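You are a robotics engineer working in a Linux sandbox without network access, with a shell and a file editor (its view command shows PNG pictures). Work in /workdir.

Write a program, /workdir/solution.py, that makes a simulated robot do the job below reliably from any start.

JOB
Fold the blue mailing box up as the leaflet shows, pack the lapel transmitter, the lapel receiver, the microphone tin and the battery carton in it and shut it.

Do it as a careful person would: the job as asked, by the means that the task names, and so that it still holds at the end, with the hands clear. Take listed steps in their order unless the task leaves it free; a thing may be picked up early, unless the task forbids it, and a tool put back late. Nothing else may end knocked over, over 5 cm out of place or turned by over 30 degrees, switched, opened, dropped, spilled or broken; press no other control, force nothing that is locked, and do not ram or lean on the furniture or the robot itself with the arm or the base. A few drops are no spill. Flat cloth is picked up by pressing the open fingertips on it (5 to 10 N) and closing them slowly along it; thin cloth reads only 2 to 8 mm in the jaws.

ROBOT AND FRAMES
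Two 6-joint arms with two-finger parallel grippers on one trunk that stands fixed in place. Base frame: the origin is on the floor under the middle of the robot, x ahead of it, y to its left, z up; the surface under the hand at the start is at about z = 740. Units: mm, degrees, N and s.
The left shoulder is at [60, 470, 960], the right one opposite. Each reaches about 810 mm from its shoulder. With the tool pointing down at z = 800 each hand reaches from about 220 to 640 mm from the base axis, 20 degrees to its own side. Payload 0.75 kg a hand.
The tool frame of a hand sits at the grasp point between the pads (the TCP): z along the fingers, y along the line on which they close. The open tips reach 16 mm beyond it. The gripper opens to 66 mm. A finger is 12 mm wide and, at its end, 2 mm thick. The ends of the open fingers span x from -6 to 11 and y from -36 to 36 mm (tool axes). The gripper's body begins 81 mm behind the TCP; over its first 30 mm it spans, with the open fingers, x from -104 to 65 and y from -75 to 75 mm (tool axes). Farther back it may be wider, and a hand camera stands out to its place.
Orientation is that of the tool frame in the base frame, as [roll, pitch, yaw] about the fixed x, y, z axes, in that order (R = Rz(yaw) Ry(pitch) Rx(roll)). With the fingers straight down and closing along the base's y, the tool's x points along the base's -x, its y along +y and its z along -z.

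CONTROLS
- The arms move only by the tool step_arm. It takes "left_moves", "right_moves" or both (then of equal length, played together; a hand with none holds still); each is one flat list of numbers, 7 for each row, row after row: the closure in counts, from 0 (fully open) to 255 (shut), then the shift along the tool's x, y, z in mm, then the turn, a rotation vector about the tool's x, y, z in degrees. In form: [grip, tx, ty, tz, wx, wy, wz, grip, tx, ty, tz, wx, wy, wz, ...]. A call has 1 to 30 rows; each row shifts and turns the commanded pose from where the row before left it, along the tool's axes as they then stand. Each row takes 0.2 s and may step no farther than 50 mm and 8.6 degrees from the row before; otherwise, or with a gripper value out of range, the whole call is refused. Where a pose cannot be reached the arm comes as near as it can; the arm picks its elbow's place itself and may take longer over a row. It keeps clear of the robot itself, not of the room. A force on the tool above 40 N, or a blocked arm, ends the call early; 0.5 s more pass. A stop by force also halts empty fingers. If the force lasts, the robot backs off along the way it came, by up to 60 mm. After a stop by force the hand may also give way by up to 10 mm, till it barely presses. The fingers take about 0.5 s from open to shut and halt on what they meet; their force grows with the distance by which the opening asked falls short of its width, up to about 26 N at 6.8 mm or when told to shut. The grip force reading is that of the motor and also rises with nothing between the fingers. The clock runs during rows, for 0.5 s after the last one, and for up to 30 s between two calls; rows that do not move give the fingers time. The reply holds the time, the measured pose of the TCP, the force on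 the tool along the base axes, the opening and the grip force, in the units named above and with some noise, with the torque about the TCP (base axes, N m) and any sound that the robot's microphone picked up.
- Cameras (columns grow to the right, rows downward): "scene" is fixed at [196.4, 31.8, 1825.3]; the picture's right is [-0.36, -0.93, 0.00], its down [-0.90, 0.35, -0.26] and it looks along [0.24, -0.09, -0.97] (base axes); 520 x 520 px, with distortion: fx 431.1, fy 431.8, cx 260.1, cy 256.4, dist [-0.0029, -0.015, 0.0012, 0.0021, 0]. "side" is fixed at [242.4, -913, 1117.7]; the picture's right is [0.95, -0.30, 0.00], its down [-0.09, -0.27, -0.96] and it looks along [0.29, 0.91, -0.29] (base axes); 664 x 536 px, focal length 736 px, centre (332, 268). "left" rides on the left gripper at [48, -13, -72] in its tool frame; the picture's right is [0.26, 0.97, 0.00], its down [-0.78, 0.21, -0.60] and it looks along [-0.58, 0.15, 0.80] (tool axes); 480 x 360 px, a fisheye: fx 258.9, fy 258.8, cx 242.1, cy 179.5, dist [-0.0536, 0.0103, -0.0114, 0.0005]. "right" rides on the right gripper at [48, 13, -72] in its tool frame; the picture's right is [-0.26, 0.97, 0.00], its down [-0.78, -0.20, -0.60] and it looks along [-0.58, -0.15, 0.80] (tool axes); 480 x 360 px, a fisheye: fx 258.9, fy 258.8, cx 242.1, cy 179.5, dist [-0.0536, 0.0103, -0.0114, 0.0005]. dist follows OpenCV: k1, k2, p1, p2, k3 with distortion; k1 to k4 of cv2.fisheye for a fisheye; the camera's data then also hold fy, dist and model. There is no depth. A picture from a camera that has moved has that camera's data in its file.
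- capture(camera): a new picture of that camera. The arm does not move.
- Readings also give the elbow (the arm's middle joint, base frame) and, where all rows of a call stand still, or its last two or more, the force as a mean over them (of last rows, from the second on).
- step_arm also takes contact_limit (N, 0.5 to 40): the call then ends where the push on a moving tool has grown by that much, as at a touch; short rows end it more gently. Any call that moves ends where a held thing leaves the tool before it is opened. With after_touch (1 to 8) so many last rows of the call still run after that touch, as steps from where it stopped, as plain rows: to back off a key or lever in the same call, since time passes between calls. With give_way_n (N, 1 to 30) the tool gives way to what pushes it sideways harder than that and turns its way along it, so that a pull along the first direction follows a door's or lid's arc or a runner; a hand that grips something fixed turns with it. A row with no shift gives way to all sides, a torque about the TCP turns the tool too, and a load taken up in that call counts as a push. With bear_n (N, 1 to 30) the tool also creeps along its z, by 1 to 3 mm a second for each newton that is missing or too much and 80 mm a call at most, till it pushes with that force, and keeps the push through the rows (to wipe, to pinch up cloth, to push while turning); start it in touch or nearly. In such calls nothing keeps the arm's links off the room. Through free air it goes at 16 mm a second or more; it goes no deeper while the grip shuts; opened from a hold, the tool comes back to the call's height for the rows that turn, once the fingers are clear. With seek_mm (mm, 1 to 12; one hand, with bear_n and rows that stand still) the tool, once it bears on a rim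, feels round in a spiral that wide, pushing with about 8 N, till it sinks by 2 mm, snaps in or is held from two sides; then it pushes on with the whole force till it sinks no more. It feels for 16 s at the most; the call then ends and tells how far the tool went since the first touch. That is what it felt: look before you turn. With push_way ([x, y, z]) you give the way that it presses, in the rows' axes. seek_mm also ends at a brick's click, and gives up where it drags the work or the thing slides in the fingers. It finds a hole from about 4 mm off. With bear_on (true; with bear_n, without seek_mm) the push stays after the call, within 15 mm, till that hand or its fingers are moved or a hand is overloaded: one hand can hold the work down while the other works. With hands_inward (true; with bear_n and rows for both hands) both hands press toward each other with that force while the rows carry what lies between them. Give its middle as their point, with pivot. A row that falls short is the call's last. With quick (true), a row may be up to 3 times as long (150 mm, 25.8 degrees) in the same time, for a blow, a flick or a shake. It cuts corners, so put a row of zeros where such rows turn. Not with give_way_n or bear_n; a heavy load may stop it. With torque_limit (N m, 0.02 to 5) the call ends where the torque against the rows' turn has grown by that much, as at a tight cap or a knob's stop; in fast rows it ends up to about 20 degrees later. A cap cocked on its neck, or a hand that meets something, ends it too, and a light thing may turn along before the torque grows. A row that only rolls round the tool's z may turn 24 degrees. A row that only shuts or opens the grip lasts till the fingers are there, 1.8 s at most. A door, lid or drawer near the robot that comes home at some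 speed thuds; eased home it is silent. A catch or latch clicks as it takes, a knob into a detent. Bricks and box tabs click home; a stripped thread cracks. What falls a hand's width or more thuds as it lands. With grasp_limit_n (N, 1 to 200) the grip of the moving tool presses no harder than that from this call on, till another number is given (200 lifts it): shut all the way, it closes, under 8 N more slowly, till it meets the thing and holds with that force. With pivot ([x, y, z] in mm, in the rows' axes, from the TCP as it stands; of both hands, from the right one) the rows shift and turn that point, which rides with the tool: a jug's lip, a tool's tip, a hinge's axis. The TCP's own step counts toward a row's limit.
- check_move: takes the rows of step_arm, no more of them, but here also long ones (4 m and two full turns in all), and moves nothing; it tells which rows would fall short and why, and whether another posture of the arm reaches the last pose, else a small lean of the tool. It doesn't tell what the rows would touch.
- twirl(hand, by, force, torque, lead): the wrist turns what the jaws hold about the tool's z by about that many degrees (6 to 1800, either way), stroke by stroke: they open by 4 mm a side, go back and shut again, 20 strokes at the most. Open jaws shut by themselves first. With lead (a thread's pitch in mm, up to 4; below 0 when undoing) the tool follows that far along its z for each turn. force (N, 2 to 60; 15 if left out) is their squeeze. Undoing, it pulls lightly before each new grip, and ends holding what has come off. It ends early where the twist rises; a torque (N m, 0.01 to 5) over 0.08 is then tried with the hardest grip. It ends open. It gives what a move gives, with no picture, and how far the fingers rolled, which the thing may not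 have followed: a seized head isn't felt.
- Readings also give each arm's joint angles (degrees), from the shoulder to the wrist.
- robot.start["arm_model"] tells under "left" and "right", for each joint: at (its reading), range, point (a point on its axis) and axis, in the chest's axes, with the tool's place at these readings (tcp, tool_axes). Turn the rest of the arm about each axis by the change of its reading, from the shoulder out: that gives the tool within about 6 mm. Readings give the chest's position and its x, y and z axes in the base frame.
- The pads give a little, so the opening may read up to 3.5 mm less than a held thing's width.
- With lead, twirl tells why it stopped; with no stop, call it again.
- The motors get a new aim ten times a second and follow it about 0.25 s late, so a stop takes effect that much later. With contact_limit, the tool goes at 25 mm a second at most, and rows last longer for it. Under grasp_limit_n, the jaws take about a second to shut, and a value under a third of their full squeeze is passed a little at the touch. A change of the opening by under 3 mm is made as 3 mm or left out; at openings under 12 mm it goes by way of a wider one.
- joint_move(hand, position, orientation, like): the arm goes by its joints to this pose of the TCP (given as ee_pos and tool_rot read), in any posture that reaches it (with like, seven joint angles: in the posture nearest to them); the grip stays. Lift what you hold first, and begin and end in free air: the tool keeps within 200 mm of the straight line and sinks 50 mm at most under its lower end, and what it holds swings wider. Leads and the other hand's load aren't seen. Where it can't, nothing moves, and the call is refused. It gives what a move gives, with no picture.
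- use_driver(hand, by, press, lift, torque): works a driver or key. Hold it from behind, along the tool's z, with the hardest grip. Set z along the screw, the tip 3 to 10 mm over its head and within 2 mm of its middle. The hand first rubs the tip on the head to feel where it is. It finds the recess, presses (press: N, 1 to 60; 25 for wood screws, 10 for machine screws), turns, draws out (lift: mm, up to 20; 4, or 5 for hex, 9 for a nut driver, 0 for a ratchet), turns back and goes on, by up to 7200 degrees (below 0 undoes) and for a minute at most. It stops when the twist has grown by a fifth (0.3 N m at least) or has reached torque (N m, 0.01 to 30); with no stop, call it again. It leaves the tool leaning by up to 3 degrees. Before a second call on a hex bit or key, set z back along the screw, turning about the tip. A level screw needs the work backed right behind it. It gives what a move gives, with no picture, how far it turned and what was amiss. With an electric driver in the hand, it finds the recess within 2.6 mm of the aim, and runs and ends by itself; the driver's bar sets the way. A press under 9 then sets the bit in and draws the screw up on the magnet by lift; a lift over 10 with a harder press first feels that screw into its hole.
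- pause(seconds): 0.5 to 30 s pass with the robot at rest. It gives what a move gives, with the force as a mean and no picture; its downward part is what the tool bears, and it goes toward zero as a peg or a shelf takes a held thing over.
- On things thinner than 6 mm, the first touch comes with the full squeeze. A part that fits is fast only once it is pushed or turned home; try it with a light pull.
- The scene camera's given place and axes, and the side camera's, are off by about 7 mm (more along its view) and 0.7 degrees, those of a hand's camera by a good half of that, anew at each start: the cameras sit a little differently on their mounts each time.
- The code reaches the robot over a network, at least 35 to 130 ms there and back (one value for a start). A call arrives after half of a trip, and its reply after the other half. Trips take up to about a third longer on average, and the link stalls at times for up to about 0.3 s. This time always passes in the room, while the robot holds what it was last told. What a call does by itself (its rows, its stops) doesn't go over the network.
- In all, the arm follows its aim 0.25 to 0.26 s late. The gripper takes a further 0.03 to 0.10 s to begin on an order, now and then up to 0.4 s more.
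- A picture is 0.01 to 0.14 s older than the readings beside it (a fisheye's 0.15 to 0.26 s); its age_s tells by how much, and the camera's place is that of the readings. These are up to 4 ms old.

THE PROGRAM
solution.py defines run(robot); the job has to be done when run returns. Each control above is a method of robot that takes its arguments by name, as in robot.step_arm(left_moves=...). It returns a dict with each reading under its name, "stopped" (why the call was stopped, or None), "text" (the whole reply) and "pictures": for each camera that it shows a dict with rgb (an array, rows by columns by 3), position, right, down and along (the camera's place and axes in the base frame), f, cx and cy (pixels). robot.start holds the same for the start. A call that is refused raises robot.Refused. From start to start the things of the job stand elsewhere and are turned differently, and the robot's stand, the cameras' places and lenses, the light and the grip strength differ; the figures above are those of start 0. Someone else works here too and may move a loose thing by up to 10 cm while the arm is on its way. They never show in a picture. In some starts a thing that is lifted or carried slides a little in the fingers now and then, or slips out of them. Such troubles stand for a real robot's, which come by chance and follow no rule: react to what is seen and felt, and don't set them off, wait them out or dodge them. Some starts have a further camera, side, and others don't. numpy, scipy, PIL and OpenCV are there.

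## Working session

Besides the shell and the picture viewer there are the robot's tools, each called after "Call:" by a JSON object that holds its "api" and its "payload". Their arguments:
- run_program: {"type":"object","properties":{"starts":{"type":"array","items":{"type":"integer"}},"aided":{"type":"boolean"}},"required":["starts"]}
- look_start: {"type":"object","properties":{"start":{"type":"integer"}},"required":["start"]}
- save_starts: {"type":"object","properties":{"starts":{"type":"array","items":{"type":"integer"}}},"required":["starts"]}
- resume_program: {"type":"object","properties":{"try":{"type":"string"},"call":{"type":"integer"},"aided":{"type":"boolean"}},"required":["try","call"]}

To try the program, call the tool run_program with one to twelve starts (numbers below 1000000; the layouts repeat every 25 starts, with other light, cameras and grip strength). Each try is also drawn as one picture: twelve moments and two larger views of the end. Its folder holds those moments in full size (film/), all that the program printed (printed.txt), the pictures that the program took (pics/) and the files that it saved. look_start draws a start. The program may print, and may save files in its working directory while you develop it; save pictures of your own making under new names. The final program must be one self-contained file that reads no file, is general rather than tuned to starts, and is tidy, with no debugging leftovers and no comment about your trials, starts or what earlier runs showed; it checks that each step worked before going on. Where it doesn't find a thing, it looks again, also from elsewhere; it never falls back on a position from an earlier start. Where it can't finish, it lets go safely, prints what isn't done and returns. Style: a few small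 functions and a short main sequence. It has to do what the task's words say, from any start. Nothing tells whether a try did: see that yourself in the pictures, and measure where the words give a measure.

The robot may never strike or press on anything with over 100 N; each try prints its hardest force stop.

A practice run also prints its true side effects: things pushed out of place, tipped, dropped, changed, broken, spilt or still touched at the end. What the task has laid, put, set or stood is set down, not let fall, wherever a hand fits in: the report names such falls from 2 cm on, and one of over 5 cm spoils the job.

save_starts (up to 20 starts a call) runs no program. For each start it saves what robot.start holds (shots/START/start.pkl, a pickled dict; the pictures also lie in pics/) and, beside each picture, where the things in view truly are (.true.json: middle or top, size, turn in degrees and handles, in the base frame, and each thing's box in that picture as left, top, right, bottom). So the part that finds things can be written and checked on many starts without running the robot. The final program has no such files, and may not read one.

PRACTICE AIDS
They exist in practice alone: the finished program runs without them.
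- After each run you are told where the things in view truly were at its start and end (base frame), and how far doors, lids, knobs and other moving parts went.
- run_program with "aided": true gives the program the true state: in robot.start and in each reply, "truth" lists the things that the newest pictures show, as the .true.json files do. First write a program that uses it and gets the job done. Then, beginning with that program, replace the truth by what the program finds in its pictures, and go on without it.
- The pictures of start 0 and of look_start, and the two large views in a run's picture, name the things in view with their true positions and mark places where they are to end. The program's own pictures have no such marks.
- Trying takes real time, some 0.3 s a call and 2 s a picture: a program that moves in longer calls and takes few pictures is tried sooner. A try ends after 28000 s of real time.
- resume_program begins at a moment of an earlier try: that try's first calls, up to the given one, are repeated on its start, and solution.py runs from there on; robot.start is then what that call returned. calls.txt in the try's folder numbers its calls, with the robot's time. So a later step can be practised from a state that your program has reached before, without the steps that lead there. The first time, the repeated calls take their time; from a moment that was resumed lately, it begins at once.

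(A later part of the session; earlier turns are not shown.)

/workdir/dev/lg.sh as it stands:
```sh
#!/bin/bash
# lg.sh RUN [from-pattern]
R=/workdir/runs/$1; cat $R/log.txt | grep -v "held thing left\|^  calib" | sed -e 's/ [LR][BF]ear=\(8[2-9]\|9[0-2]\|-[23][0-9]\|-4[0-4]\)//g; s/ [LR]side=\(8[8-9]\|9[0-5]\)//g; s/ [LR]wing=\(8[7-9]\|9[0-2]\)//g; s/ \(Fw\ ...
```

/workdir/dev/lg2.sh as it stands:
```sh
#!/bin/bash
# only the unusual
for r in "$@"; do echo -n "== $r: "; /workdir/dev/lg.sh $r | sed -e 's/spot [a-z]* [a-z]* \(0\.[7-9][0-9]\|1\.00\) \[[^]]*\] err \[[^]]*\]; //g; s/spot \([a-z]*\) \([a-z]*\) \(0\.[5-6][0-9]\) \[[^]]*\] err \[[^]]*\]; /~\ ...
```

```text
truly, at the start (base frame, mm): blue mailing box middle [375.0, 65.0, 741.0], turned -34.0 degrees; lapel transmitter middle [445.0, -357.0, 750.0], turned 172.0 degrees; blue mailing box inside top [376.0, 66.0, 743.0], turned -34.0 degrees; lapel receiver middle [345.0, -229.0, 750.0], turned 41.0 degrees; microphone tin middle [387.0, 585.0, 749.0], turned 156.0 degrees; battery carton middle [337.0, 468.0, 748.0], turned 150.0 degrees; blue mailing box inner wall middle [282.0, -74.0, 741.0], turned to -0.0 degrees (shut 90.0, open 0.0); blue mailing box wall top middle [298.0, -50.0, 741.0], turned to -0.0 degrees (shut 90.0, open 0.0); blue mailing box left lid wing middle [397.0, 308.0, 741.0], turned to 0.0 degrees (shut 90.0, open 0.0); blue mailing box front wall middle [315.0, -25.0, 741.0], turned to -0.0 degrees (shut 90.0, open 0.0); blue mailing box left front ear middle [209.0, 47.0, 741.0], turned to -0.0 degrees (shut 90.0, open 0.0); blue mailing box lid flap middle [548.0, 322.0, 741.0], turned to 0.0 degrees (shut 90.0, open 0.0); blue mailing box right front ear middle [421.0, -96.0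, 741.0], turned to -0.0 degrees (shut 90.0, open 0.0); blue mailing box lid middle [493.0, 240.0, 741.0], turned to 0.0 degrees (shut 90.0, open 0.0); blue mailing box left back ear middle [329.0, 225.0, 741.0], turned to 0.0 degrees (shut 90.0, open 0.0); blue mailing box left side middle [269.0, 136.0, 741.0], turned to 0.0 degrees (shut 90.0, open 0.0)
truly, at the end (base frame, mm): blue mailing box middle [408.0, -24.0, 741.0], turned 2.0 degrees; lapel transmitter middle [442.0, -47.0, 753.0], turned 92.0 degrees; blue mailing box inside top [408.0, -23.0, 743.0], turned 2.0 degrees; lapel receiver middle [357.0, -51.0, 753.0], turned 91.0 degrees; microphone tin middle [444.0, 11.0, 752.0], turned 47.0 degrees; battery carton middle [360.0, 3.0, 751.0], turned 90.0 degrees; blue mailing box left front ear middle [338.0, -105.0, 768.0], turned to 89.6 degrees (shut 90.0, open 0.0); blue mailing box wall top middle [410.0, -103.0, 794.0], turned to 90.7 degrees (shut 90.0, open 0.0); blue mailing box front wall middle [410.0, -106.0, 768.0], turned to 89.5 degrees (shut 90.0, open 0.0); blue mailing box inner wall middle [410.0, -99.0, 768.0], turned to 88.5 degrees (shut 90.0, open 0.0); blue mailing box lid flap middle [410.0, -94.0, 766.0], turned to 85.2 degrees (shut 90.0, open 0.0); blue mailing box left back ear middle [333.0, 52.0, 768.0], turned to 89.5 degrees (shut 90.0, open 0.0)
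truly, parts that move: blue mailing box inner wall turns from 90 (shut) to 0 (open) degrees: -0 at the start, -0 to 110.2 on the way, 88.5 at the end; blue mailing box wall top turns from 90 (shut) to 0 (open) degrees: -0 at the start, -0 to 97.5 on the way, 90.7 at the end; blue mailing box left lid wing turns from 90 (shut) to 0 (open) degrees: 0 at the start, 0 to 147.9 on the way, 88.1 at the end; blue mailing box front wall turns from 90 (shut) to 0 (open) degrees: -0 at the start, -0 to 90.5 on the way, 89.5 at the end; blue mailing box left front ear turns from 90 (shut) to 0 (open) degrees: -0 at the start, -49.8 to 151.6 on the way, 89.6 at the end; blue mailing box lid flap turns from 90 (shut) to 0 (open) degrees: 0 at the start, 0 to 121.8 on the way, 85.2 at the end; blue mailing box right front ear turns from 90 (shut) to 0 (open) degrees: -0 at the start, -66.2 to 148.5 on the way, 89.6 at the end; blue mailing box lid turns from 90 (shut) to 0 (open) degrees: 0 at the start, -1.2 to 94.7 on the way, 94.6 at the end

start 134: the program ran to its end; ended at 1216 s after 596 calls; force stops 0; side effects: none; picture: runs/118_start134/film.png
truly, at the start (base frame, mm): blue mailing box middle [362.0, 77.0, 741.0], turned -12.0 degrees; lapel transmitter middle [373.0, -286.0, 750.0], turned 49.0 degrees; blue mailing box inside top [362.0, 79.0, 743.0], turned -12.0 degrees; lapel receiver middle [541.0, -254.0, 750.0], turned 1.0 degrees; microphone tin middle [664.0, 331.0, 749.0], turned -170.0 degrees; battery carton middle [316.0, 447.0, 748.0], turned -45.0 degrees; blue mailing box lid middle [406.0, 284.0, 741.0], turned to 0.0 degrees (shut 90.0, open 0.0); blue mailing box back wall middle [385.0, 183.0, 741.0], turned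 to -0.0 degrees (shut 90.0, open 0.0); blue mailing box right lid wing middle [522.0, 262.0, 741.0], turned to 0.0 degrees (shut 90.0, open 0.0); blue mailing box lid flap middle [427.0, 380.0, 741.0], turned to 0.0 degrees (shut 90.0, open 0.0); blue mailing box left lid wing middle [292.0, 312.0, 741.0], turned to 0.0 degrees (shut 90.0, open 0.0); blue mailing box wall top middle [333.0, -58.0, 741.0], turned to -0.0 degrees (shut 90.0, open 0.0); blue mailing box inner wall middle [327.0, -86.0, 741.0], turned to -0.0 degrees (shut 90.0, open 0.0); blue mailing box front wall middle [339.0, -29.0, 741.0], turned to -0.0 degrees (shut 90.0, open 0.0); blue mailing box right back ear middle [510.0, 156.0, 741.0], turned to 0.0 degrees (shut 90.0, open 0.0); blue mailing box left front ear middle [214.0, -1.0, 741.0], turned to -0.0 degrees (shut 90.0, open 0.0)
truly, at the end (base frame, mm): blue mailing box middle [406.0, -21.0, 741.0], turned 2.0 degrees; lapel transmitter middle [443.0, -44.0, 753.0], turned 94.0 degrees; blue mailing box inside top [406.0, -19.0, 743.0], turned 2.0 degrees; lapel receiver middle [362.0, -46.0, 753.0], turned -88.0 degrees; microphone tin middle [441.0, 12.0, 752.0], turned 155.0 degrees; battery carton middle [360.0, 8.0, 751.0], turned -88.0 degrees; blue mailing box left front ear middle [337.0, -101.0, 768.0], turned to 89.6 degrees (shut 90.0, open 0.0); blue mailing box wall top middle [409.0, -99.0, 795.0], turned to 90.3 degrees (shut 90.0, open 0.0); blue mailing box front wall middle [409.0, -102.0, 768.0], turned to 89.5 degrees (shut 90.0, open 0.0); blue mailing box inner wall middle [409.0, -95.0, 768.0], turned to 88.9 degrees (shut 90.0, open 0.0); blue mailing box left back ear middle [332.0, 56.0, 768.0], turned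 to 89.5 degrees (shut 90.0, open 0.0); blue mailing box lid flap middle [409.0, -91.0, 767.0], turned to 85.4 degrees (shut 90.0, open 0.0)
truly, parts that move: blue mailing box lid turns from 90 (shut) to 0 (open) degrees: 0 at the start, -1 to 94.4 on the way, 94.4 at the end; blue mailing box back wall turns from 90 (shut) to 0 (open) degrees: -0 at the start, -0.1 to 90.5 on the way, 88.1 at the end; blue mailing box right lid wing turns from 90 (shut) to 0 (open) degrees: 0 at the start, 0 to 159 on the way, 88.9 at the end; blue mailing box lid flap turns from 90 (shut) to 0 (open) degrees: 0 at the start, 0 to 123.9 on the way, 85.4 at the end; blue mailing box left lid wing turns from 90 (shut) to 0 (open) degrees: 0 at the start, 0 to 146 on the way, 88.1 at the end; blue mailing box wall top turns from 90 (shut) to 0 (open) degrees: -0 at the start, -0 to 97.9 on the way, 90.3 at the end; blue mailing box inner wall turns from 90 (shut) to 0 (open) degrees: -0 at the start, -0 to 109.8 on the way, 88.9 at the end; blue mailing box front wall turns from 90 (shut) to 0 (open) degrees: -0 at the start, -0 to 90.4 on the way, 89.5 at the end

start 135: the program ran to its end; ended at 1192 s after 587 calls; force stops 0; side effects: none; picture: runs/118_start135/film.png
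truly, at the start (base frame, mm): blue mailing box middle [388.0, -31.0, 741.0], turned 1.0 degrees; lapel transmitter middle [514.0, -312.0, 750.0], turned -90.0 degrees; blue mailing box inside top [388.0, -30.0, 743.0], turned 1.0 degrees; lapel receiver middle [383.0, -343.0, 750.0], turned -22.0 degrees; microphone tin middle [565.0, 422.0, 749.0], turned -160.0 degrees; battery carton middle [548.0, 304.0, 748.0], turned 34.0 degrees; blue mailing box inner wall middle [390.0, -199.0, 741.0], turned to -0.0 degrees (shut 90.0, open 0.0); blue mailing box wall top middle [390.0, -170.0, 741.0], turned to -0.0 degrees (shut 90.0, open 0.0); blue mailing box front wall middle [389.0, -140.0, 741.0], turned to -0.0 degrees (shut 90.0, open 0.0); blue mailing box back wall middle [387.0, 77.0, 741.0], turned to -0.0 degrees (shut 90.0, open 0.0); blue mailing box left back ear middle [259.0, 74.0, 741.0], turned to 0.0 degrees (shut 90.0, open 0.0); blue mailing box lid middle [385.0, 180.0, 741.0], turned to 0.0 degrees (shut 90.0, open 0.0); blue mailing box left lid wing middle [268.0, 182.0, 741.0], turned to 0.0 degrees (shut 90.0, open 0.0); blue mailing box left front ear middle [261.0, -141.0, 741.0], turned to -0.0 degrees (shut 90.0, open 0.0); blue mailing box left side middle [260.0, -33.0, 741.0], turned to 0.0 degrees (shut 90.0, open 0.0); blue mailing box right front ear middle [517.0, -137.0, 741.0], turned to -0.0 degrees (shut 90.0, open 0.0)
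truly, at the end (base frame, mm): blue mailing box middle [402.0, -15.0, 741.0], turned 1.0 degrees; lapel transmitter middle [446.0, -38.0, 753.0], turned -86.0 degrees; blue mailing box inside top [402.0, -13.0, 743.0], turned 1.0 degrees; lapel receiver middle [362.0, -40.0, 753.0], turned -88.0 degrees; microphone tin middle [439.0, 21.0, 752.0], turned 120.0 degrees; battery carton middle [355.0, 15.0, 751.0], turned 91.0 degrees; blue mailing box left front ear middle [331.0, -94.0, 768.0], turned to 89.6 degrees (shut 90.0, open 0.0); blue mailing box wall top middle [403.0, -93.0, 795.0], turned to 89.7 degrees (shut 90.0, open 0.0); blue mailing box front wall middle [403.0, -97.0, 768.0], turned to 89.5 degrees (shut 90.0, open 0.0); blue mailing box inner wall middle [403.0, -90.0, 768.0], turned to 89.5 degrees (shut 90.0, open 0.0); blue mailing box lid flap middle [403.0, -85.0, 767.0], turned to 85.4 degrees (shut 90.0, open 0.0); blue mailing box left back ear middle [329.0, 62.0, 768.0], turned to 89.5 degrees (shut 90.0, open 0.0)
truly, parts that move: blue mailing box inner wall turns from 90 (shut) to 0 (open) degrees: -0 at the start, -0 to 109.2 on the way, 89.5 at the end; blue mailing box wall top turns from 90 (shut) to 0 (open) degrees: -0 at the start, -0 to 97.5 on the way, 89.7 at the end; blue mailing box front wall turns from 90 (shut) to 0 (open) degrees: -0 at the start, -0 to 90.5 on the way, 89.5 at the end; blue mailing box back wall turns from 90 (shut) to 0 (open) degrees: -0 at the start, -0.2 to 90.5 on the way, 88.1 at the end; blue mailing box left back ear turns from 90 (shut) to 0 (open) degrees: 0 at the start, -55.6 to 153.3 on the way, 89.5 at the end; blue mailing box lid turns from 90 (shut) to 0 (open) degrees: 0 at the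 start, -2 to 94.4 on the way, 94.4 at the end; blue mailing box left lid wing turns from 90 (shut) to 0 (open) degrees: 0 at the start, 0 to 148.3 on the way, 88.1 at the end; blue mailing box left front ear turns from 90 (shut) to 0 (open) degrees: -0 at the start, -55.7 to 150.6 on the way, 89.6 at the end

start 136: the program ran to its end; ended at 1211 s after 581 calls; force stops 0; side effects: none; picture: runs/118_start136/film.png
truly, at the start (base frame, mm): blue mailing box middle [439.0, 167.0, 741.0], turned -174.0 degrees; lapel transmitter middle [425.0, -308.0, 750.0], turned 4.0 degrees; blue mailing box inside top [440.0, 166.0, 743.0], turned -174.0 degrees; lapel receiver middle [280.0, -326.0, 750.0], turned 88.0 degrees; microphone tin middle [252.0, 352.0, 749.0], turned -31.0 degrees; battery carton middle [395.0, 462.0, 748.0], turned 70.0 degrees; blue mailing box right lid wing middle [346.0, -59.0, 741.0], turned to 0.0 degrees (shut 90.0, open 0.0); blue mailing box right back ear middle [324.0, 46.0, 741.0], turned to 0.0 degrees (shut 90.0, open 0.0); blue mailing box lid middle [462.0, -43.0, 741.0], turned to 0.0 degrees (shut 90.0, open 0.0); blue mailing box back wall middle [451.0, 60.0, 741.0], turned to -0.0 degrees (shut 90.0, open 0.0); blue mailing box lid flap middle [473.0, -141.0, 741.0], turned to 0.0 degrees (shut 90.0, open 0.0); blue mailing box inner wall middle [421.0, 334.0, 741.0], turned to -0.0 degrees (shut 90.0, open 0.0); blue mailing box wall top middle [424.0, 305.0, 741.0], turned to -0.0 degrees (shut 90.0, open 0.0); blue mailing box front wall middle [428.0, 275.0, 741.0], turned to -0.0 degrees (shut 90.0, open 0.0); blue mailing box right side middle [312.0, 153.0, 741.0], turned to 0.0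 degrees (shut 90.0, open 0.0); blue mailing box right front ear middle [300.0, 260.0, 741.0], turned to -0.0 degrees (shut 90.0, open 0.0)
truly, at the end (base frame, mm): blue mailing box middle [399.0, -15.0, 741.0], turned 179.0 degrees; lapel transmitter middle [442.0, -39.0, 753.0], turned -90.0 degrees; blue mailing box inside top [399.0, -17.0, 743.0], turned 179.0 degrees; lapel receiver middle [350.0, -39.0, 753.0], turned 89.0 degrees; microphone tin middle [436.0, 21.0, 752.0], turned -94.0 degrees; battery carton middle [352.0, 18.0, 751.0], turned 88.0 degrees; blue mailing box right back ear middle [325.0, -92.0, 768.0], turned to 89.5 degrees (shut 90.0, open 0.0); blue mailing box back wall middle [397.0, -97.0, 768.0], turned to 87.9 degrees (shut 90.0, open 0.0); blue mailing box right front ear middle [328.0, 65.0, 768.0], turned to 89.6 degrees (shut 90.0, open 0.0)
truly, parts that move: blue mailing box right lid wing turns from 90 (shut) to 0 (open) degrees: 0 at the start, 0 to 148.9 on the way, 88.1 at the end; blue mailing box right back ear turns from 90 (shut) to 0 (open) degrees: 0 at the start, -55.8 to 154 on the way, 89.5 at the end; blue mailing box lid turns from 90 (shut) to 0 (open) degrees: 0 at the start, -0.8 to 94.6 on the way, 94.6 at the end; blue mailing box back wall turns from 90 (shut) to 0 (open) degrees: -0 at the start, -0.1 to 90.5 on the way, 87.9 at the end; blue mailing box lid flap turns from 90 (shut) to 0 (open) degrees: 0 at the start, 0 to 121.4 on the way, 85.2 at the end; blue mailing box inner wall turns from 90 (shut) to 0 (open) degrees: -0 at the start, -0 to 110.2 on the way, 89.7 at the end; blue mailing box wall top turns from 90 (shut) to 0 (open) degrees: -0 at the start, -0 to 97.5 on the way, 89.5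 at the end; blue mailing box front wall turns from 90 (shut) to 0 (open) degrees: -0 at the start, -0 to 90.5 on the way, 89.5 at the end

start 137: the program ran to its end; ended at 1217 s after 589 calls; force stops 0; side effects: none; picture: runs/118_start137/film.png
truly, at the start (base frame, mm): blue mailing box middle [438.0, -47.0, 741.0], turned -15.0 degrees; lapel transmitter middle [385.0, -338.0, 750.0], turned -3.0 degrees; blue mailing box inside top [438.0, -45.0, 743.0], turned -15.0 degrees; lapel receiver middle [473.0, -421.0, 750.0], turned -102.0 degrees; microphone tin middle [313.0, 323.0, 749.0], turned -106.0 degrees; battery carton middle [469.0, 432.0, 748.0], turned -41.0 degrees; blue mailing box inner wall middle [395.0, -209.0, 741.0], turned to -0.0 degrees (shut 90.0, open 0.0); blue mailing box wall top middle [402.0, -180.0, 741.0], turned to -0.0 degrees (shut 90.0, open 0.0); blue mailing box front wall middle [410.0, -151.0, 741.0], turned to -0.0 degrees (shut 90.0, open 0.0); blue mailing box left back ear middle [342.0, 90.0, 741.0], turned to 0.0 degrees (shut 90.0, open 0.0); blue mailing box left lid wing middle [379.0, 191.0, 741.0], turned to 0.0 degrees (shut 90.0, open 0.0); blue mailing box left front ear middle [287.0, -118.0, 741.0], turned to -0.0 degrees (shut 90.0, open 0.0); blue mailing box right front ear middle [534.0, -183.0, 741.0], turned to -0.0 degrees (shut 90.0, open 0.0); blue mailing box back wall middle [466.0, 58.0, 741.0], turned to -0.0 degrees (shut 90.0, open 0.0); blue mailing box lid middle [492.0, 158.0, 741.0], turned to 0.0 degrees (shut 90.0, open 0.0); blue mailing box left side middle [314.0, -14.0, 741.0], turned to 0.0 degrees (shut 90.0, open 0.0)
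truly, at the end (base frame, mm): blue mailing box middle [417.0, -25.0, 741.0], turned 1.0 degrees; lapel transmitter middle [459.0, -48.0, 753.0], turned -90.0 degrees; blue mailing box inside top [417.0, -23.0, 743.0], turned 1.0 degrees; lapel receiver middle [372.0, -49.0, 753.0], turned -88.0 degrees; microphone tin middle [453.0, 13.0, 752.0], turned -162.0 degrees; battery carton middle [375.0, 7.0, 751.0], turned -90.0 degrees; blue mailing box left front ear middle [345.0, -104.0, 768.0], turned to 89.6 degrees (shut 90.0, open 0.0); blue mailing box wall top middle [418.0, -103.0, 795.0], turned to 88.9 degrees (shut 90.0, open 0.0); blue mailing box front wall middle [418.0, -107.0, 768.0], turned to 89.5 degrees (shut 90.0, open 0.0); blue mailing box inner wall middle [418.0, -99.0, 769.0], turned to 90.3 degrees (shut 90.0, open 0.0); blue mailing box left back ear middle [343.0, 53.0, 768.0], turned to 89.5 degrees (shut 90.0, open 0.0); blue mailing box lid flap middle [418.0, -95.0, 766.0], turned to 85.2 degrees (shut 90.0, open 0.0)
truly, parts that move: blue mailing box inner wall turns from 90 (shut) to 0 (open) degrees: -0 at the start, -0 to 110.1 on the way, 90.3 at the end; blue mailing box wall top turns from 90 (shut) to 0 (open) degrees: -0 at the start, -0 to 97.5 on the way, 88.9 at the end; blue mailing box front wall turns from 90 (shut) to 0 (open) degrees: -0 at the start, -0 to 90.5 on the way, 89.5 at the end; blue mailing box left back ear turns from 90 (shut) to 0 (open) degrees: 0 at the start, -47.5 to 151.9 on the way, 89.5 at the end; blue mailing box left lid wing turns from 90 (shut) to 0 (open) degrees: 0 at the start, 0 to 147.7 on the way, 88.1 at the end; blue mailing box left front ear turns from 90 (shut) to 0 (open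) degrees: -0 at the start, -47.5 to 152.7 on the way, 89.6 at the end; blue mailing box right front ear turns from 90 (shut) to 0 (open) degrees: -0 at the start, -65.4 to 148.4 on the way, 89.6 at the end; blue mailing box back wall turns from 90 (shut) to 0 (open) degrees: -0 at the start, -0.1 to 90.5 on the way, 88 at the end

start 138: the program ran to its end; ended at 1275 s after 598 calls; force stops 0; side effects: none; picture: runs/118_start138/film.png
truly, at the start (base frame, mm): blue mailing box middle [452.0, 107.0, 741.0], turned 154.0 degrees; lapel transmitter middle [563.0, -224.0, 750.0], turned 60.0 degrees; blue mailing box inside top [451.0, 105.0, 743.0], turned 154.0 degrees; lapel receiver middle [399.0, -309.0, 750.0], turned 68.0 degrees; microphone tin middle [367.0, 455.0, 749.0], turned -19.0 degrees; battery carton middle [581.0, 460.0, 748.0], turned 91.0 degrees; blue mailing box right front ear middle [383.0, 259.0, 741.0], turned to -0.0 degrees (shut 90.0, open 0.0); blue mailing box right side middle [336.0, 162.0, 741.0], turned to 0.0 degrees (shut 90.0, open 0.0); blue mailing box front wall middle [499.0, 204.0, 741.0], turned to -0.0 degrees (shut 90.0, open 0.0); blue mailing box wall top middle [512.0, 231.0, 741.0], turned to -0.0 degrees (shut 90.0, open 0.0); blue mailing box inner wall middle [524.0, 258.0, 741.0], turned to -0.0 degrees (shut 90.0, open 0.0); blue mailing box right lid wing middle [253.0, -36.0, 741.0], turned to 0.0 degrees (shut 90.0, open 0.0); blue mailing box right back ear middle [290.0, 65.0, 741.0], turned to 0.0 degrees (shut 90.0, open 0.0); blue mailing box lid middle [360.0, -84.0, 741.0], turned to 0.0 degrees (shut 90.0, open 0.0); blue mailing box back wall middle [405.0, 9.0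, 741.0], turned to -0.0 degrees (shut 90.0, open 0.0); blue mailing box lid flap middle [317.0, -172.0, 741.0], turned to 0.0 degrees (shut 90.0, open 0.0)
truly, at the end (base frame, mm): blue mailing box middle [400.0, -9.0, 741.0], turned 180.0 degrees; lapel transmitter middle [434.0, -34.0, 753.0], turned 91.0 degrees; blue mailing box inside top [400.0, -11.0, 743.0], turned 180.0 degrees; lapel receiver middle [352.0, -37.0, 753.0], turned 90.0 degrees; microphone tin middle [438.0, 25.0, 752.0], turned -107.0 degrees; battery carton middle [356.0, 21.0, 751.0], turned 91.0 degrees; blue mailing box right back ear middle [327.0, -87.0, 768.0], turned to 89.5 degrees (shut 90.0, open 0.0); blue mailing box back wall middle [399.0, -92.0, 768.0], turned to 87.7 degrees (shut 90.0, open 0.0); blue mailing box right front ear middle [328.0, 69.0, 768.0], turned to 89.6 degrees (shut 90.0, open 0.0)
truly, parts that move: blue mailing box right front ear turns from 90 (shut) to 0 (open) degrees: -0 at the start, -51.7 to 152.3 on the way, 89.6 at the end; blue mailing box right side turns from 90 (shut) to 0 (open) degrees: 0 at the start, 0 to 152.7 on the way, 89.7 at the end; blue mailing box front wall turns from 90 (shut) to 0 (open) degrees: -0 at the start, -0 to 90.5 on the way, 89.5 at the end; blue mailing box wall top turns from 90 (shut) to 0 (open) degrees: -0 at the start, -0 to 97.3 on the way, 91.2 at the end; blue mailing box inner wall turns from 90 (shut) to 0 (open) degrees: -0 at the start, -0 to 110.4 on the way, 88.1 at the end; blue mailing box right lid wing turns from 90 (shut) to 0 (open) degrees: 0 at the start, 0 to 148.2 on the way, 88.1 at the end; blue mailing box right back ear turns from 90 (shut) to 0 (open) degrees: 0 at the start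, -51.6 to 151.8 on the way, 89.5 at the end; blue mailing box lid turns from 90 (shut) to 0 (open) degrees: 0 at the start, -0.8 to 94.4 on the way, 94.3 at the end

start 139: the program ran to its end; ended at 1305 s after 613 calls; force stops 0; side effects: none; picture: runs/118_start139/film.png
truly, at the start (base frame, mm): blue mailing box middle [468.0, 45.0, 741.0], turned -178.0 degrees; lapel transmitter middle [453.0, -394.0, 750.0], turned -91.0 degrees; blue mailing box inside top [468.0, 43.0, 743.0], turned -178.0 degrees; lapel receiver middle [513.0, -314.0, 750.0], turned -76.0 degrees; microphone tin middle [589.0, 347.0, 749.0], turned 150.0 degrees; battery carton middle [370.0, 361.0, 748.0], turned 123.0 degrees; blue mailing box right front ear middle [336.0, 147.0, 741.0], turned to -0.0 degrees (shut 90.0, open 0.0); blue mailing box right side middle [339.0, 40.0, 741.0], turned to 0.0 degrees (shut 90.0, open 0.0); blue mailing box front wall middle [463.0, 153.0, 741.0], turned to -0.0 degrees (shut 90.0, open 0.0); blue mailing box wall top middle [462.0, 183.0, 741.0], turned to -0.0 degrees (shut 90.0, open 0.0); blue mailing box right back ear middle [344.0, -68.0, 741.0], turned to 0.0 degrees (shut 90.0, open 0.0); blue mailing box right lid wing middle [358.0, -174.0, 741.0], turned to 0.0 degrees (shut 90.0, open 0.0); blue mailing box inner wall middle [461.0, 212.0, 741.0], turned to -0.0 degrees (shut 90.0, open 0.0); blue mailing box back wall middle [472.0, -63.0, 741.0], turned to -0.0 degrees (shut 90.0, open 0.0); blue mailing box lid middle [475.0, -166.0, 741.0], turned to 0.0 degrees (shut 90.0, open 0.0); blue mailing box lid flap middle [479.0, -265.0, 741.0], turned to 0.0 degrees (shut 90.0, open 0.0)
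truly, at the end (base frame, mm): blue mailing box middle [404.0, -15.0, 741.0], turned -180.0 degrees; lapel transmitter middle [448.0, -40.0, 753.0], turned -93.0 degrees; blue mailing box inside top [404.0, -17.0, 743.0], turned -180.0 degrees; lapel receiver middle [363.0, -40.0, 753.0], turned -91.0 degrees; microphone tin middle [440.0, 20.0, 752.0], turned 104.0 degrees; battery carton middle [355.0, 14.0, 751.0], turned 89.0 degrees; blue mailing box right back ear middle [331.0, -94.0, 768.0], turned to 89.5 degrees (shut 90.0, open 0.0); blue mailing box back wall middle [404.0, -98.0, 768.0], turned to 87.7 degrees (shut 90.0, open 0.0); blue mailing box right front ear middle [331.0, 63.0, 768.0], turned to 89.6 degrees (shut 90.0, open 0.0)
truly, parts that move: blue mailing box right front ear turns from 90 (shut) to 0 (open) degrees: -0 at the start, -57.1 to 149.5 on the way, 89.6 at the end; blue mailing box right side turns from 90 (shut) to 0 (open) degrees: 0 at the start, 0 to 154.3 on the way, 89.8 at the end; blue mailing box front wall turns from 90 (shut) to 0 (open) degrees: -0 at the start, -0 to 90.5 on the way, 89.5 at the end; blue mailing box wall top turns from 90 (shut) to 0 (open) degrees: -0 at the start, -0 to 97 on the way, 89.8 at the end; blue mailing box right back ear turns from 90 (shut) to 0 (open) degrees: 0 at the start, -57.1 to 155.4 on the way, 89.5 at the end; blue mailing box right lid wing turns from 90 (shut) to 0 (open) degrees: 0 at the start, 0 to 149 on the way, 88.1 at the end; blue mailing box inner wall turns from 90 (shut) to 0 (open) degrees: -0 at the start, -0 to 110 on the way, 89.5 at the end; blue mailing box back wall turns from 90 (shut) to 0 (open) degrees: -0 at the start, -0.1 to 90.5 on the way,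 87.7 at the end

start 140: the program ran to its end; ended at 1199 s after 565 calls; force stops 0; side effects: lapel tin was dropped, not set down; microphone tin was let fall 7 cm into its place; picture: runs/118_start140/film.png
truly, at the start (base frame, mm): blue mailing box middle [444.0, -81.0, 741.0], turned 17.0 degrees; lapel transmitter middle [522.0, -424.0, 750.0], turned -85.0 degrees; blue mailing box inside top [444.0, -79.0, 743.0], turned 17.0 degrees; lapel receiver middle [412.0, -380.0, 750.0], turned -82.0 degrees; microphone tin middle [267.0, 292.0, 749.0], turned 91.0 degrees; battery carton middle [409.0, 385.0, 748.0], turned -128.0 degrees; blue mailing box left front ear middle [353.0, -221.0, 741.0], turned to -0.0 degrees (shut 90.0, open 0.0); blue mailing box left side middle [322.0, -118.0, 741.0], turned to 0.0 degrees (shut 90.0, open 0.0); blue mailing box lid middle [384.0, 121.0, 741.0], turned to 0.0 degrees (shut 90.0, open 0.0); blue mailing box left lid wing middle [270.0, 91.0, 741.0], turned to 0.0 degrees (shut 90.0, open 0.0); blue mailing box front wall middle [476.0, -185.0, 741.0], turned to -0.0 degrees (shut 90.0, open 0.0); blue mailing box wall top middle [484.0, -213.0, 741.0], turned to -0.0 degrees (shut 90.0, open 0.0); blue mailing box back wall middle [413.0, 23.0, 741.0], turned to -0.0 degrees (shut 90.0, open 0.0); blue mailing box inner wall middle [493.0, -242.0, 741.0], turned to -0.0 degrees (shut 90.0, open 0.0); blue mailing box left back ear middle [291.0, -15.0, 741.0], turned to 0.0 degrees (shut 90.0, open 0.0); blue mailing box lid flap middle [355.0, 216.0, 741.0], turned to 0.0 degrees (shut 90.0, open 0.0)
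truly, at the end (base frame, mm): blue mailing box middle [306.0, -96.0, 741.0], turned -35.0 degrees; lapel transmitter middle [334.0, -143.0, 753.0], turned -122.0 degrees; blue mailing box inside top [307.0, -94.0, 743.0], turned -35.0 degrees; lapel receiver middle [264.0, -99.0, 753.0], turned -122.0 degrees; microphone tin middle [490.0, 196.0, 749.0], turned 128.0 degrees; battery carton middle [466.0, 442.0, 748.0], turned -132.0 degrees; blue mailing box right front ear middle [321.0, -201.0, 768.0], turned to 89.6 degrees (shut 90.0, open 0.0); blue mailing box wall top middle [262.0, -160.0, 795.0], turned to 88.9 degrees (shut 90.0, open 0.0); blue mailing box front wall middle [260.0, -163.0, 768.0], turned to 89.5 degrees (shut 90.0, open 0.0); blue mailing box inner wall middle [264.0, -157.0, 769.0], turned to 90.4 degrees (shut 90.0, open 0.0); blue mailing box right side middle [390.0, -153.0, 768.0], turned to 90.1 degrees (shut 90.0, open 0.0); blue mailing box left lid wing middle [347.0, 134.0, 774.0], turned to 88.9 degrees (shut 90.0, open 0.0); blue mailing box left front ear middle [202.0, -119.0, 768.0], turned to 89.6 degrees (shut 90.0, open 0.0); blue mailing box lid flap middle [475.0, 148.0, 779.0], turned to 60.4 degrees (shut 90.0, open 0.0)
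truly, parts that move: blue mailing box left front ear turns from 90 (shut) to 0 (open) degrees: -0 at the start, -49.5 to 154.6 on the way, 89.6 at the end; blue mailing box left side turns from 90 (shut) to 0 (open) degrees: 0 at the start, 0 to 152.2 on the way, 89.8 at the end; blue mailing box lid turns from 90 (shut) to 0 (open) degrees: 0 at the start, -2 to 8.2 on the way, -1.1 at the end; blue mailing box left lid wing turns from 90 (shut) to 0 (open) degrees: 0 at the start, 0 to 149.3 on the way, 88.9 at the end; blue mailing box front wall turns from 90 (shut) to 0 (open) degrees: -0 at the start, -0 to 90.5 on the way, 89.5 at the end; blue mailing box wall top turns from 90 (shut) to 0 (open) degrees: -0 at the start, -0 to 97.2 on the way, 88.9 at the end; blue mailing box back wall turns from 90 (shut) to 0 (open) degrees: -0 at the start, -0.1 to 84 on the way, 5.8 at the end; blue mailing box inner wall turns from 90 (shut) to 0 (open) degrees: -0 at the start, -0 to 110.6 on the way, 90.4 at the end
Stopped: the microphone tin is not in the fingers. Not done: pack the microphone tin, pack the battery carton, shut the lid.

start 141: the program ran to its end; ended at 1274 s after 619 calls; force stops 1, the hardest at 40 N; side effects: none; picture: runs/118_start141/film.png
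truly, at the start (base frame, mm): blue mailing box middle [479.0, 66.0, 741.0], turned 164.0 degrees; lapel transmitter middle [566.0, -394.0, 750.0], turned -9.0 degrees; blue mailing box inside top [479.0, 65.0, 743.0], turned 164.0 degrees; lapel receiver middle [376.0, -395.0, 750.0], turned -72.0 degrees; microphone tin middle [324.0, 358.0, 749.0], turned -9.0 degrees; battery carton middle [590.0, 309.0, 748.0], turned 67.0 degrees; blue mailing box right lid wing middle [306.0, -106.0, 741.0], turned to 0.0 degrees (shut 90.0, open 0.0); blue mailing box lid middle [419.0, -136.0, 741.0], turned to 0.0 degrees (shut 90.0, open 0.0); blue mailing box lid flap middle [392.0, -231.0, 741.0], turned to 0.0 degrees (shut 90.0, open 0.0); blue mailing box right back ear middle [326.0, 0.0, 741.0], turned to 0.0 degrees (shut 90.0, open 0.0); blue mailing box right side middle [356.0, 103.0, 741.0], turned to 0.0 degrees (shut 90.0, open 0.0); blue mailing box back wall middle [449.0, -37.0, 741.0], turned to -0.0 degrees (shut 90.0, open 0.0); blue mailing box right front ear middle [387.0, 206.0, 741.0], turned to -0.0 degrees (shut 90.0, open 0.0); blue mailing box left lid wing middle [531.0, -173.0, 741.0], turned to 0.0 degrees (shut 90.0, open 0.0); blue mailing box front wall middle [510.0, 170.0, 741.0], turned to -0.0 degrees (shut 90.0, open 0.0); blue mailing box wall top middle [518.0, 199.0, 741.0], turned to -0.0 degrees (shut 90.0, open 0.0)
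truly, at the end (base frame, mm): blue mailing box middle [411.0, -11.0, 741.0], turned 178.0 degrees; lapel transmitter middle [452.0, -36.0, 753.0], turned -91.0 degrees; blue mailing box inside top [411.0, -13.0, 743.0], turned 178.0 degrees; lapel receiver middle [369.0, -35.0, 753.0], turned -91.0 degrees; microphone tin middle [451.0, 23.0, 752.0], turned -72.0 degrees; battery carton middle [365.0, 18.0, 751.0], turned 89.0 degrees; blue mailing box right back ear middle [336.0, -87.0, 768.0], turned to 89.5 degrees (shut 90.0, open 0.0); blue mailing box back wall middle [409.0, -94.0, 768.0], turned to 87.7 degrees (shut 90.0, open 0.0); blue mailing box right front ear middle [341.0, 69.0, 768.0], turned to 89.6 degrees (shut 90.0, open 0.0)
truly, parts that move: blue mailing box right lid wing turns from 90 (shut) to 0 (open) degrees: 0 at the start, 0 to 149.5 on the way, 88.3 at the end; blue mailing box lid turns from 90 (shut) to 0 (open) degrees: 0 at the start, -0.7 to 94.4 on the way, 94.4 at the end; blue mailing box lid flap turns from 90 (shut) to 0 (open) degrees: 0 at the start, 0 to 116.6 on the way, 85.4 at the end; blue mailing box right back ear turns from 90 (shut) to 0 (open) degrees: 0 at the start, -56.8 to 154 on the way, 89.5 at the end; blue mailing box right side turns from 90 (shut) to 0 (open) degrees: 0 at the start, 0 to 154.3 on the way, 89.7 at the end; blue mailing box back wall turns from 90 (shut) to 0 (open) degrees: -0 at the start, -0.1 to 90.5 on the way, 87.7 at the end; blue mailing box right front ear turns from 90 (shut) to 0 (open) degrees: -0 at the start, -56.9 to 150.2 on the way, 89.6 at the end; blue mailing box left lid wing turns from 90 (shut) to 0 (open) degrees: 0 at the start, 0 to 161.2 on the way, 88.7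 at the end
```

```bash
cd /workdir; sed -i 's/| cut -c1-1500; done/| sed -e "s\/[0-9]* clr [a-z]*; to \\(\\[[^]]*\\]\\); ok;\/\\1\/g; s\/[0-9]* pack [a-z]*; \\(nf \\)*off \\(\\[[^]]*\\]\\); ok[^;]*;\/\\2\/g; s\/{.stopped in row 1 (\\(left\\|right\\) hand).: .\/\/g" | cut -c1-1500; done/' dev/lg2.sh; dev/lg2.sh $(ls runs | grep ^118_ | grep -v 140); dev/lg.sh 118_start140 "pack lapel rec" | cut -c1-2500; grep -n "to \[" runs/118_start140/log.txt
```

```text
== 118_start126: 34 clr transmitter; spot scene receiver 0.42 NOT FOUND; to [550 -440]; ok; 55 clr receiver; spot scene receiver 0.42 NOT FOUND; spot left receiver 0.32 NOT FOUND; ok; 64 clr tin; spot scene receiver 0.43 NOT FOUND; to [430 440]; ok; 82 clr carton; spot scene receiver 0.43 NOT FOUND; to [530 440]; ok; L10 L7 rf L9 L7 L5 479 pack transmitter; spot scene receiver 0.42 NOT FOUND; to [550 -440]; off [-2 1]; ok; 508 pack receiver; spot scene receiver 0.42 NOT FOUND; off [-12 -2]; ok; [-7 -4] [-7 -3] 550 shut ok  flap=86; 
== 118_start127: 34 clr transmitter; ~scene carton 0.53; to [410 -440]; ok; 55 clr receiver; ~scene carton 0.56; to [530 -440]; ok; 73 clr tin; ~scene carton 0.55; to [530 500]; ok; 91 clr carton; ~scene carton 0.52; ok; L10 L6 rf L10 L7 L7 475 pack transmitter; ~scene carton 0.55; off [-10 -2]; ok; 489 pack receiver; ~scene carton 0.57; off [-10 -2]; ok; 503 pack tin; ~scene carton 0.58; off [-6 -4]; ok; 517 pack carton; ~scene carton 0.55; off [-5 -5]; ok; 533 shut ok; 
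== 118_start132: 34 clr transmitter; to [430 -440]; TROUBLE 47 the transmitter is not in the fingers') [424, 38] -9; [430 -440] [550 -440] [550 440] L11 L6 rf L10 L6 L4 [-9 -3] 493 pack receiver; to [430 -440]; off [-1 -3]; ok  Bw=2; 522 pack tin; to [550 440]; off [-3 -4]; ok  Bw=2; [-8 -3] 565 shut ok  flap=85; 
== 118_start133: 34 clr transmitter; nf ~scene carton 0.56; to [430 -440]; ok; 55 clr receiver; nf ~scene carton 0.55; to [530 -470]; ok; 77 clr tin; nf ~scene carton 0.53; spot left tin 0.41 [379 583 19.5] err [-8 -2 0]; ok; 82 clr carton; nf ~scene carton 0.57; ok; L11 L6 259 roll_front; 292 F 40 N; 295 click; ok; L10 L7 L5 459 pack transmitter; nf ~scene carton 0.60; off [-13 -3]; ok; 473 pack receiver; nf ~scene carton 0.64; off [-12 -3]; ok; 487 pack tin; nf ~scene carton 0.64; off [-3 -5]; ok; 501 pack carton; ~scene carton 0.63; off [-6 -4]; ok; 515 shut ok  flap=85; 
== 118_start134: [430 -440] [530 -440] [470 470] L12 L6 rf L9 L6 L6 480 pack transmitter; TROUBLE 486 the transmitter is not in the fingers') [406, -16] 1; [-10 -3] [-5 -2] [-6 -6] [-5 -2] 548 shut ok  flap=85; 
== 118_start135: [470 -440] [370 -470] [490 440] [390 440] L11 L7 rf L10 L6 L6 [-1 -1] [-0 -2] [-4 -4] [-6 -2] 539 shut ok  flap=85; 
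== 118_start136: [430 -440] [530 -470] [510 470] L10 L6 rf L9 L7 L6 [-1 5] [-8 3] [-5 5] [-8 4] 533 shut ok  Bw=88; 
== 118_start137: 34 clr transmitter; ~scene transmitter 0.61; to [370 -440]; ok; 55 clr receiver; spot scene transmitter 0.54 NOT FOUND; ok; 56 clr tin; spot scene transmitter 0.55 NOT FOUND; to [370 470]; ok; 74 clr carton; spot scene transmitter 0.53 NOT FOUND; ok; L11 L4 rf L9 L8 L7 462 pack transmitter; spot scene transmitter 0.52 NOT FOUND; TROUBLE 471 the transmitter is not in the fingers') [416, -18] 0; 477 pack transmitter; spot scene transmitter 0.38 NOT FOUND; spot left transmitter 0.37 NOT FOUND; off [-3 -2]; ok; [-4 -1] [-4 -1] [-0 0] 541 shut ok  flap=85; 
== 118_start138: 34 clr transmitter; ~scene tin 0.54; to [450 -440]; ok; 55 clr receiver; ~scene tin 0.51; to [550 -440]; ok; 73 clr tin; ~scene tin 0.51; ok; 74 clr carton; ~scene tin 0.50; to [490 440]; ok; L9 L6 rf L10 L7 L7 479 pack transmitter; ~scene tin 0.53; off [-11 5]; ok; 493 pack receiver; ~scene tin 0.56; to [430 -440]; off [-8 1]; ok; 522 pack tin; ~scene tin 0.61; off [-4 3]; ok; [-4 3] 550 shut ok  Bw=88; 
== 118_start139: 34 clr transmitter; to [430 -440]; TROUBLE 47 the transmitter is not in the fingers') [468, 45] -178; [370 -440] [450 440] [370 500] L9 L6 rf L10 L6 L6 494 pack transmitter; TROUBLE 503 the transmitter is not in the fingers') [400, -16] 180; [-1 3] [0 3] [-5 3] [-7 1] 565 shut ok  Bw=88; 
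== 118_start141: [470 -440] [370 -470] 73 clr tin; ~scene receiver 0.65; to [410 440]; ok; 91 clr carton; ~scene receiver 0.67; to [510 440]; TROUBLE 101 the carton is not in the fingers') [479, 66] 164; 107 clr carton; ~scene receiver 0.66; to [510 440]; ok; L10 L7 307 roll_front; 336 F 40 N; 342 click; ok; L10 L7 L7 515 pack transmitter; ~scene receiver 0.67; off [-3 4]; ok; 529 pack receiver; ~scene receiver 0.66; off [-1 3]; ok; [-4 3] [-8 0] 571 shut ok  Bw=88; 
493 pack receiver; off [-1. -2.]; ok  Bw=2; 507 pack tin; TROUBLE 516 Trouble('the tin is not in the fingers') [406, -17] 2 Bw=2; 522 pack tin; TROUBLE 531 Trouble('the tin is not in the fingers') [406, -17] 2 Bw=2; 537 pack tin; TROUBLE 546 Trouble('the tin is not in the fingers') [406, -17] 2 Bw=2; 552 pack tin; spot scene tin 0.51 [452. 306. -22.7] err [1. 1. 0.]; TROUBLE 559 Trouble('the tin is not in the fingers') [406, -17] 2 Bw=3; 
Stopped: the microphone tin is not in the fingers. Not done: pack the microphone tin, pack the battery carton, shut the lid.
9:  to [ 410 -440]
12:  to [370 470]
15:  to [470 440]
```

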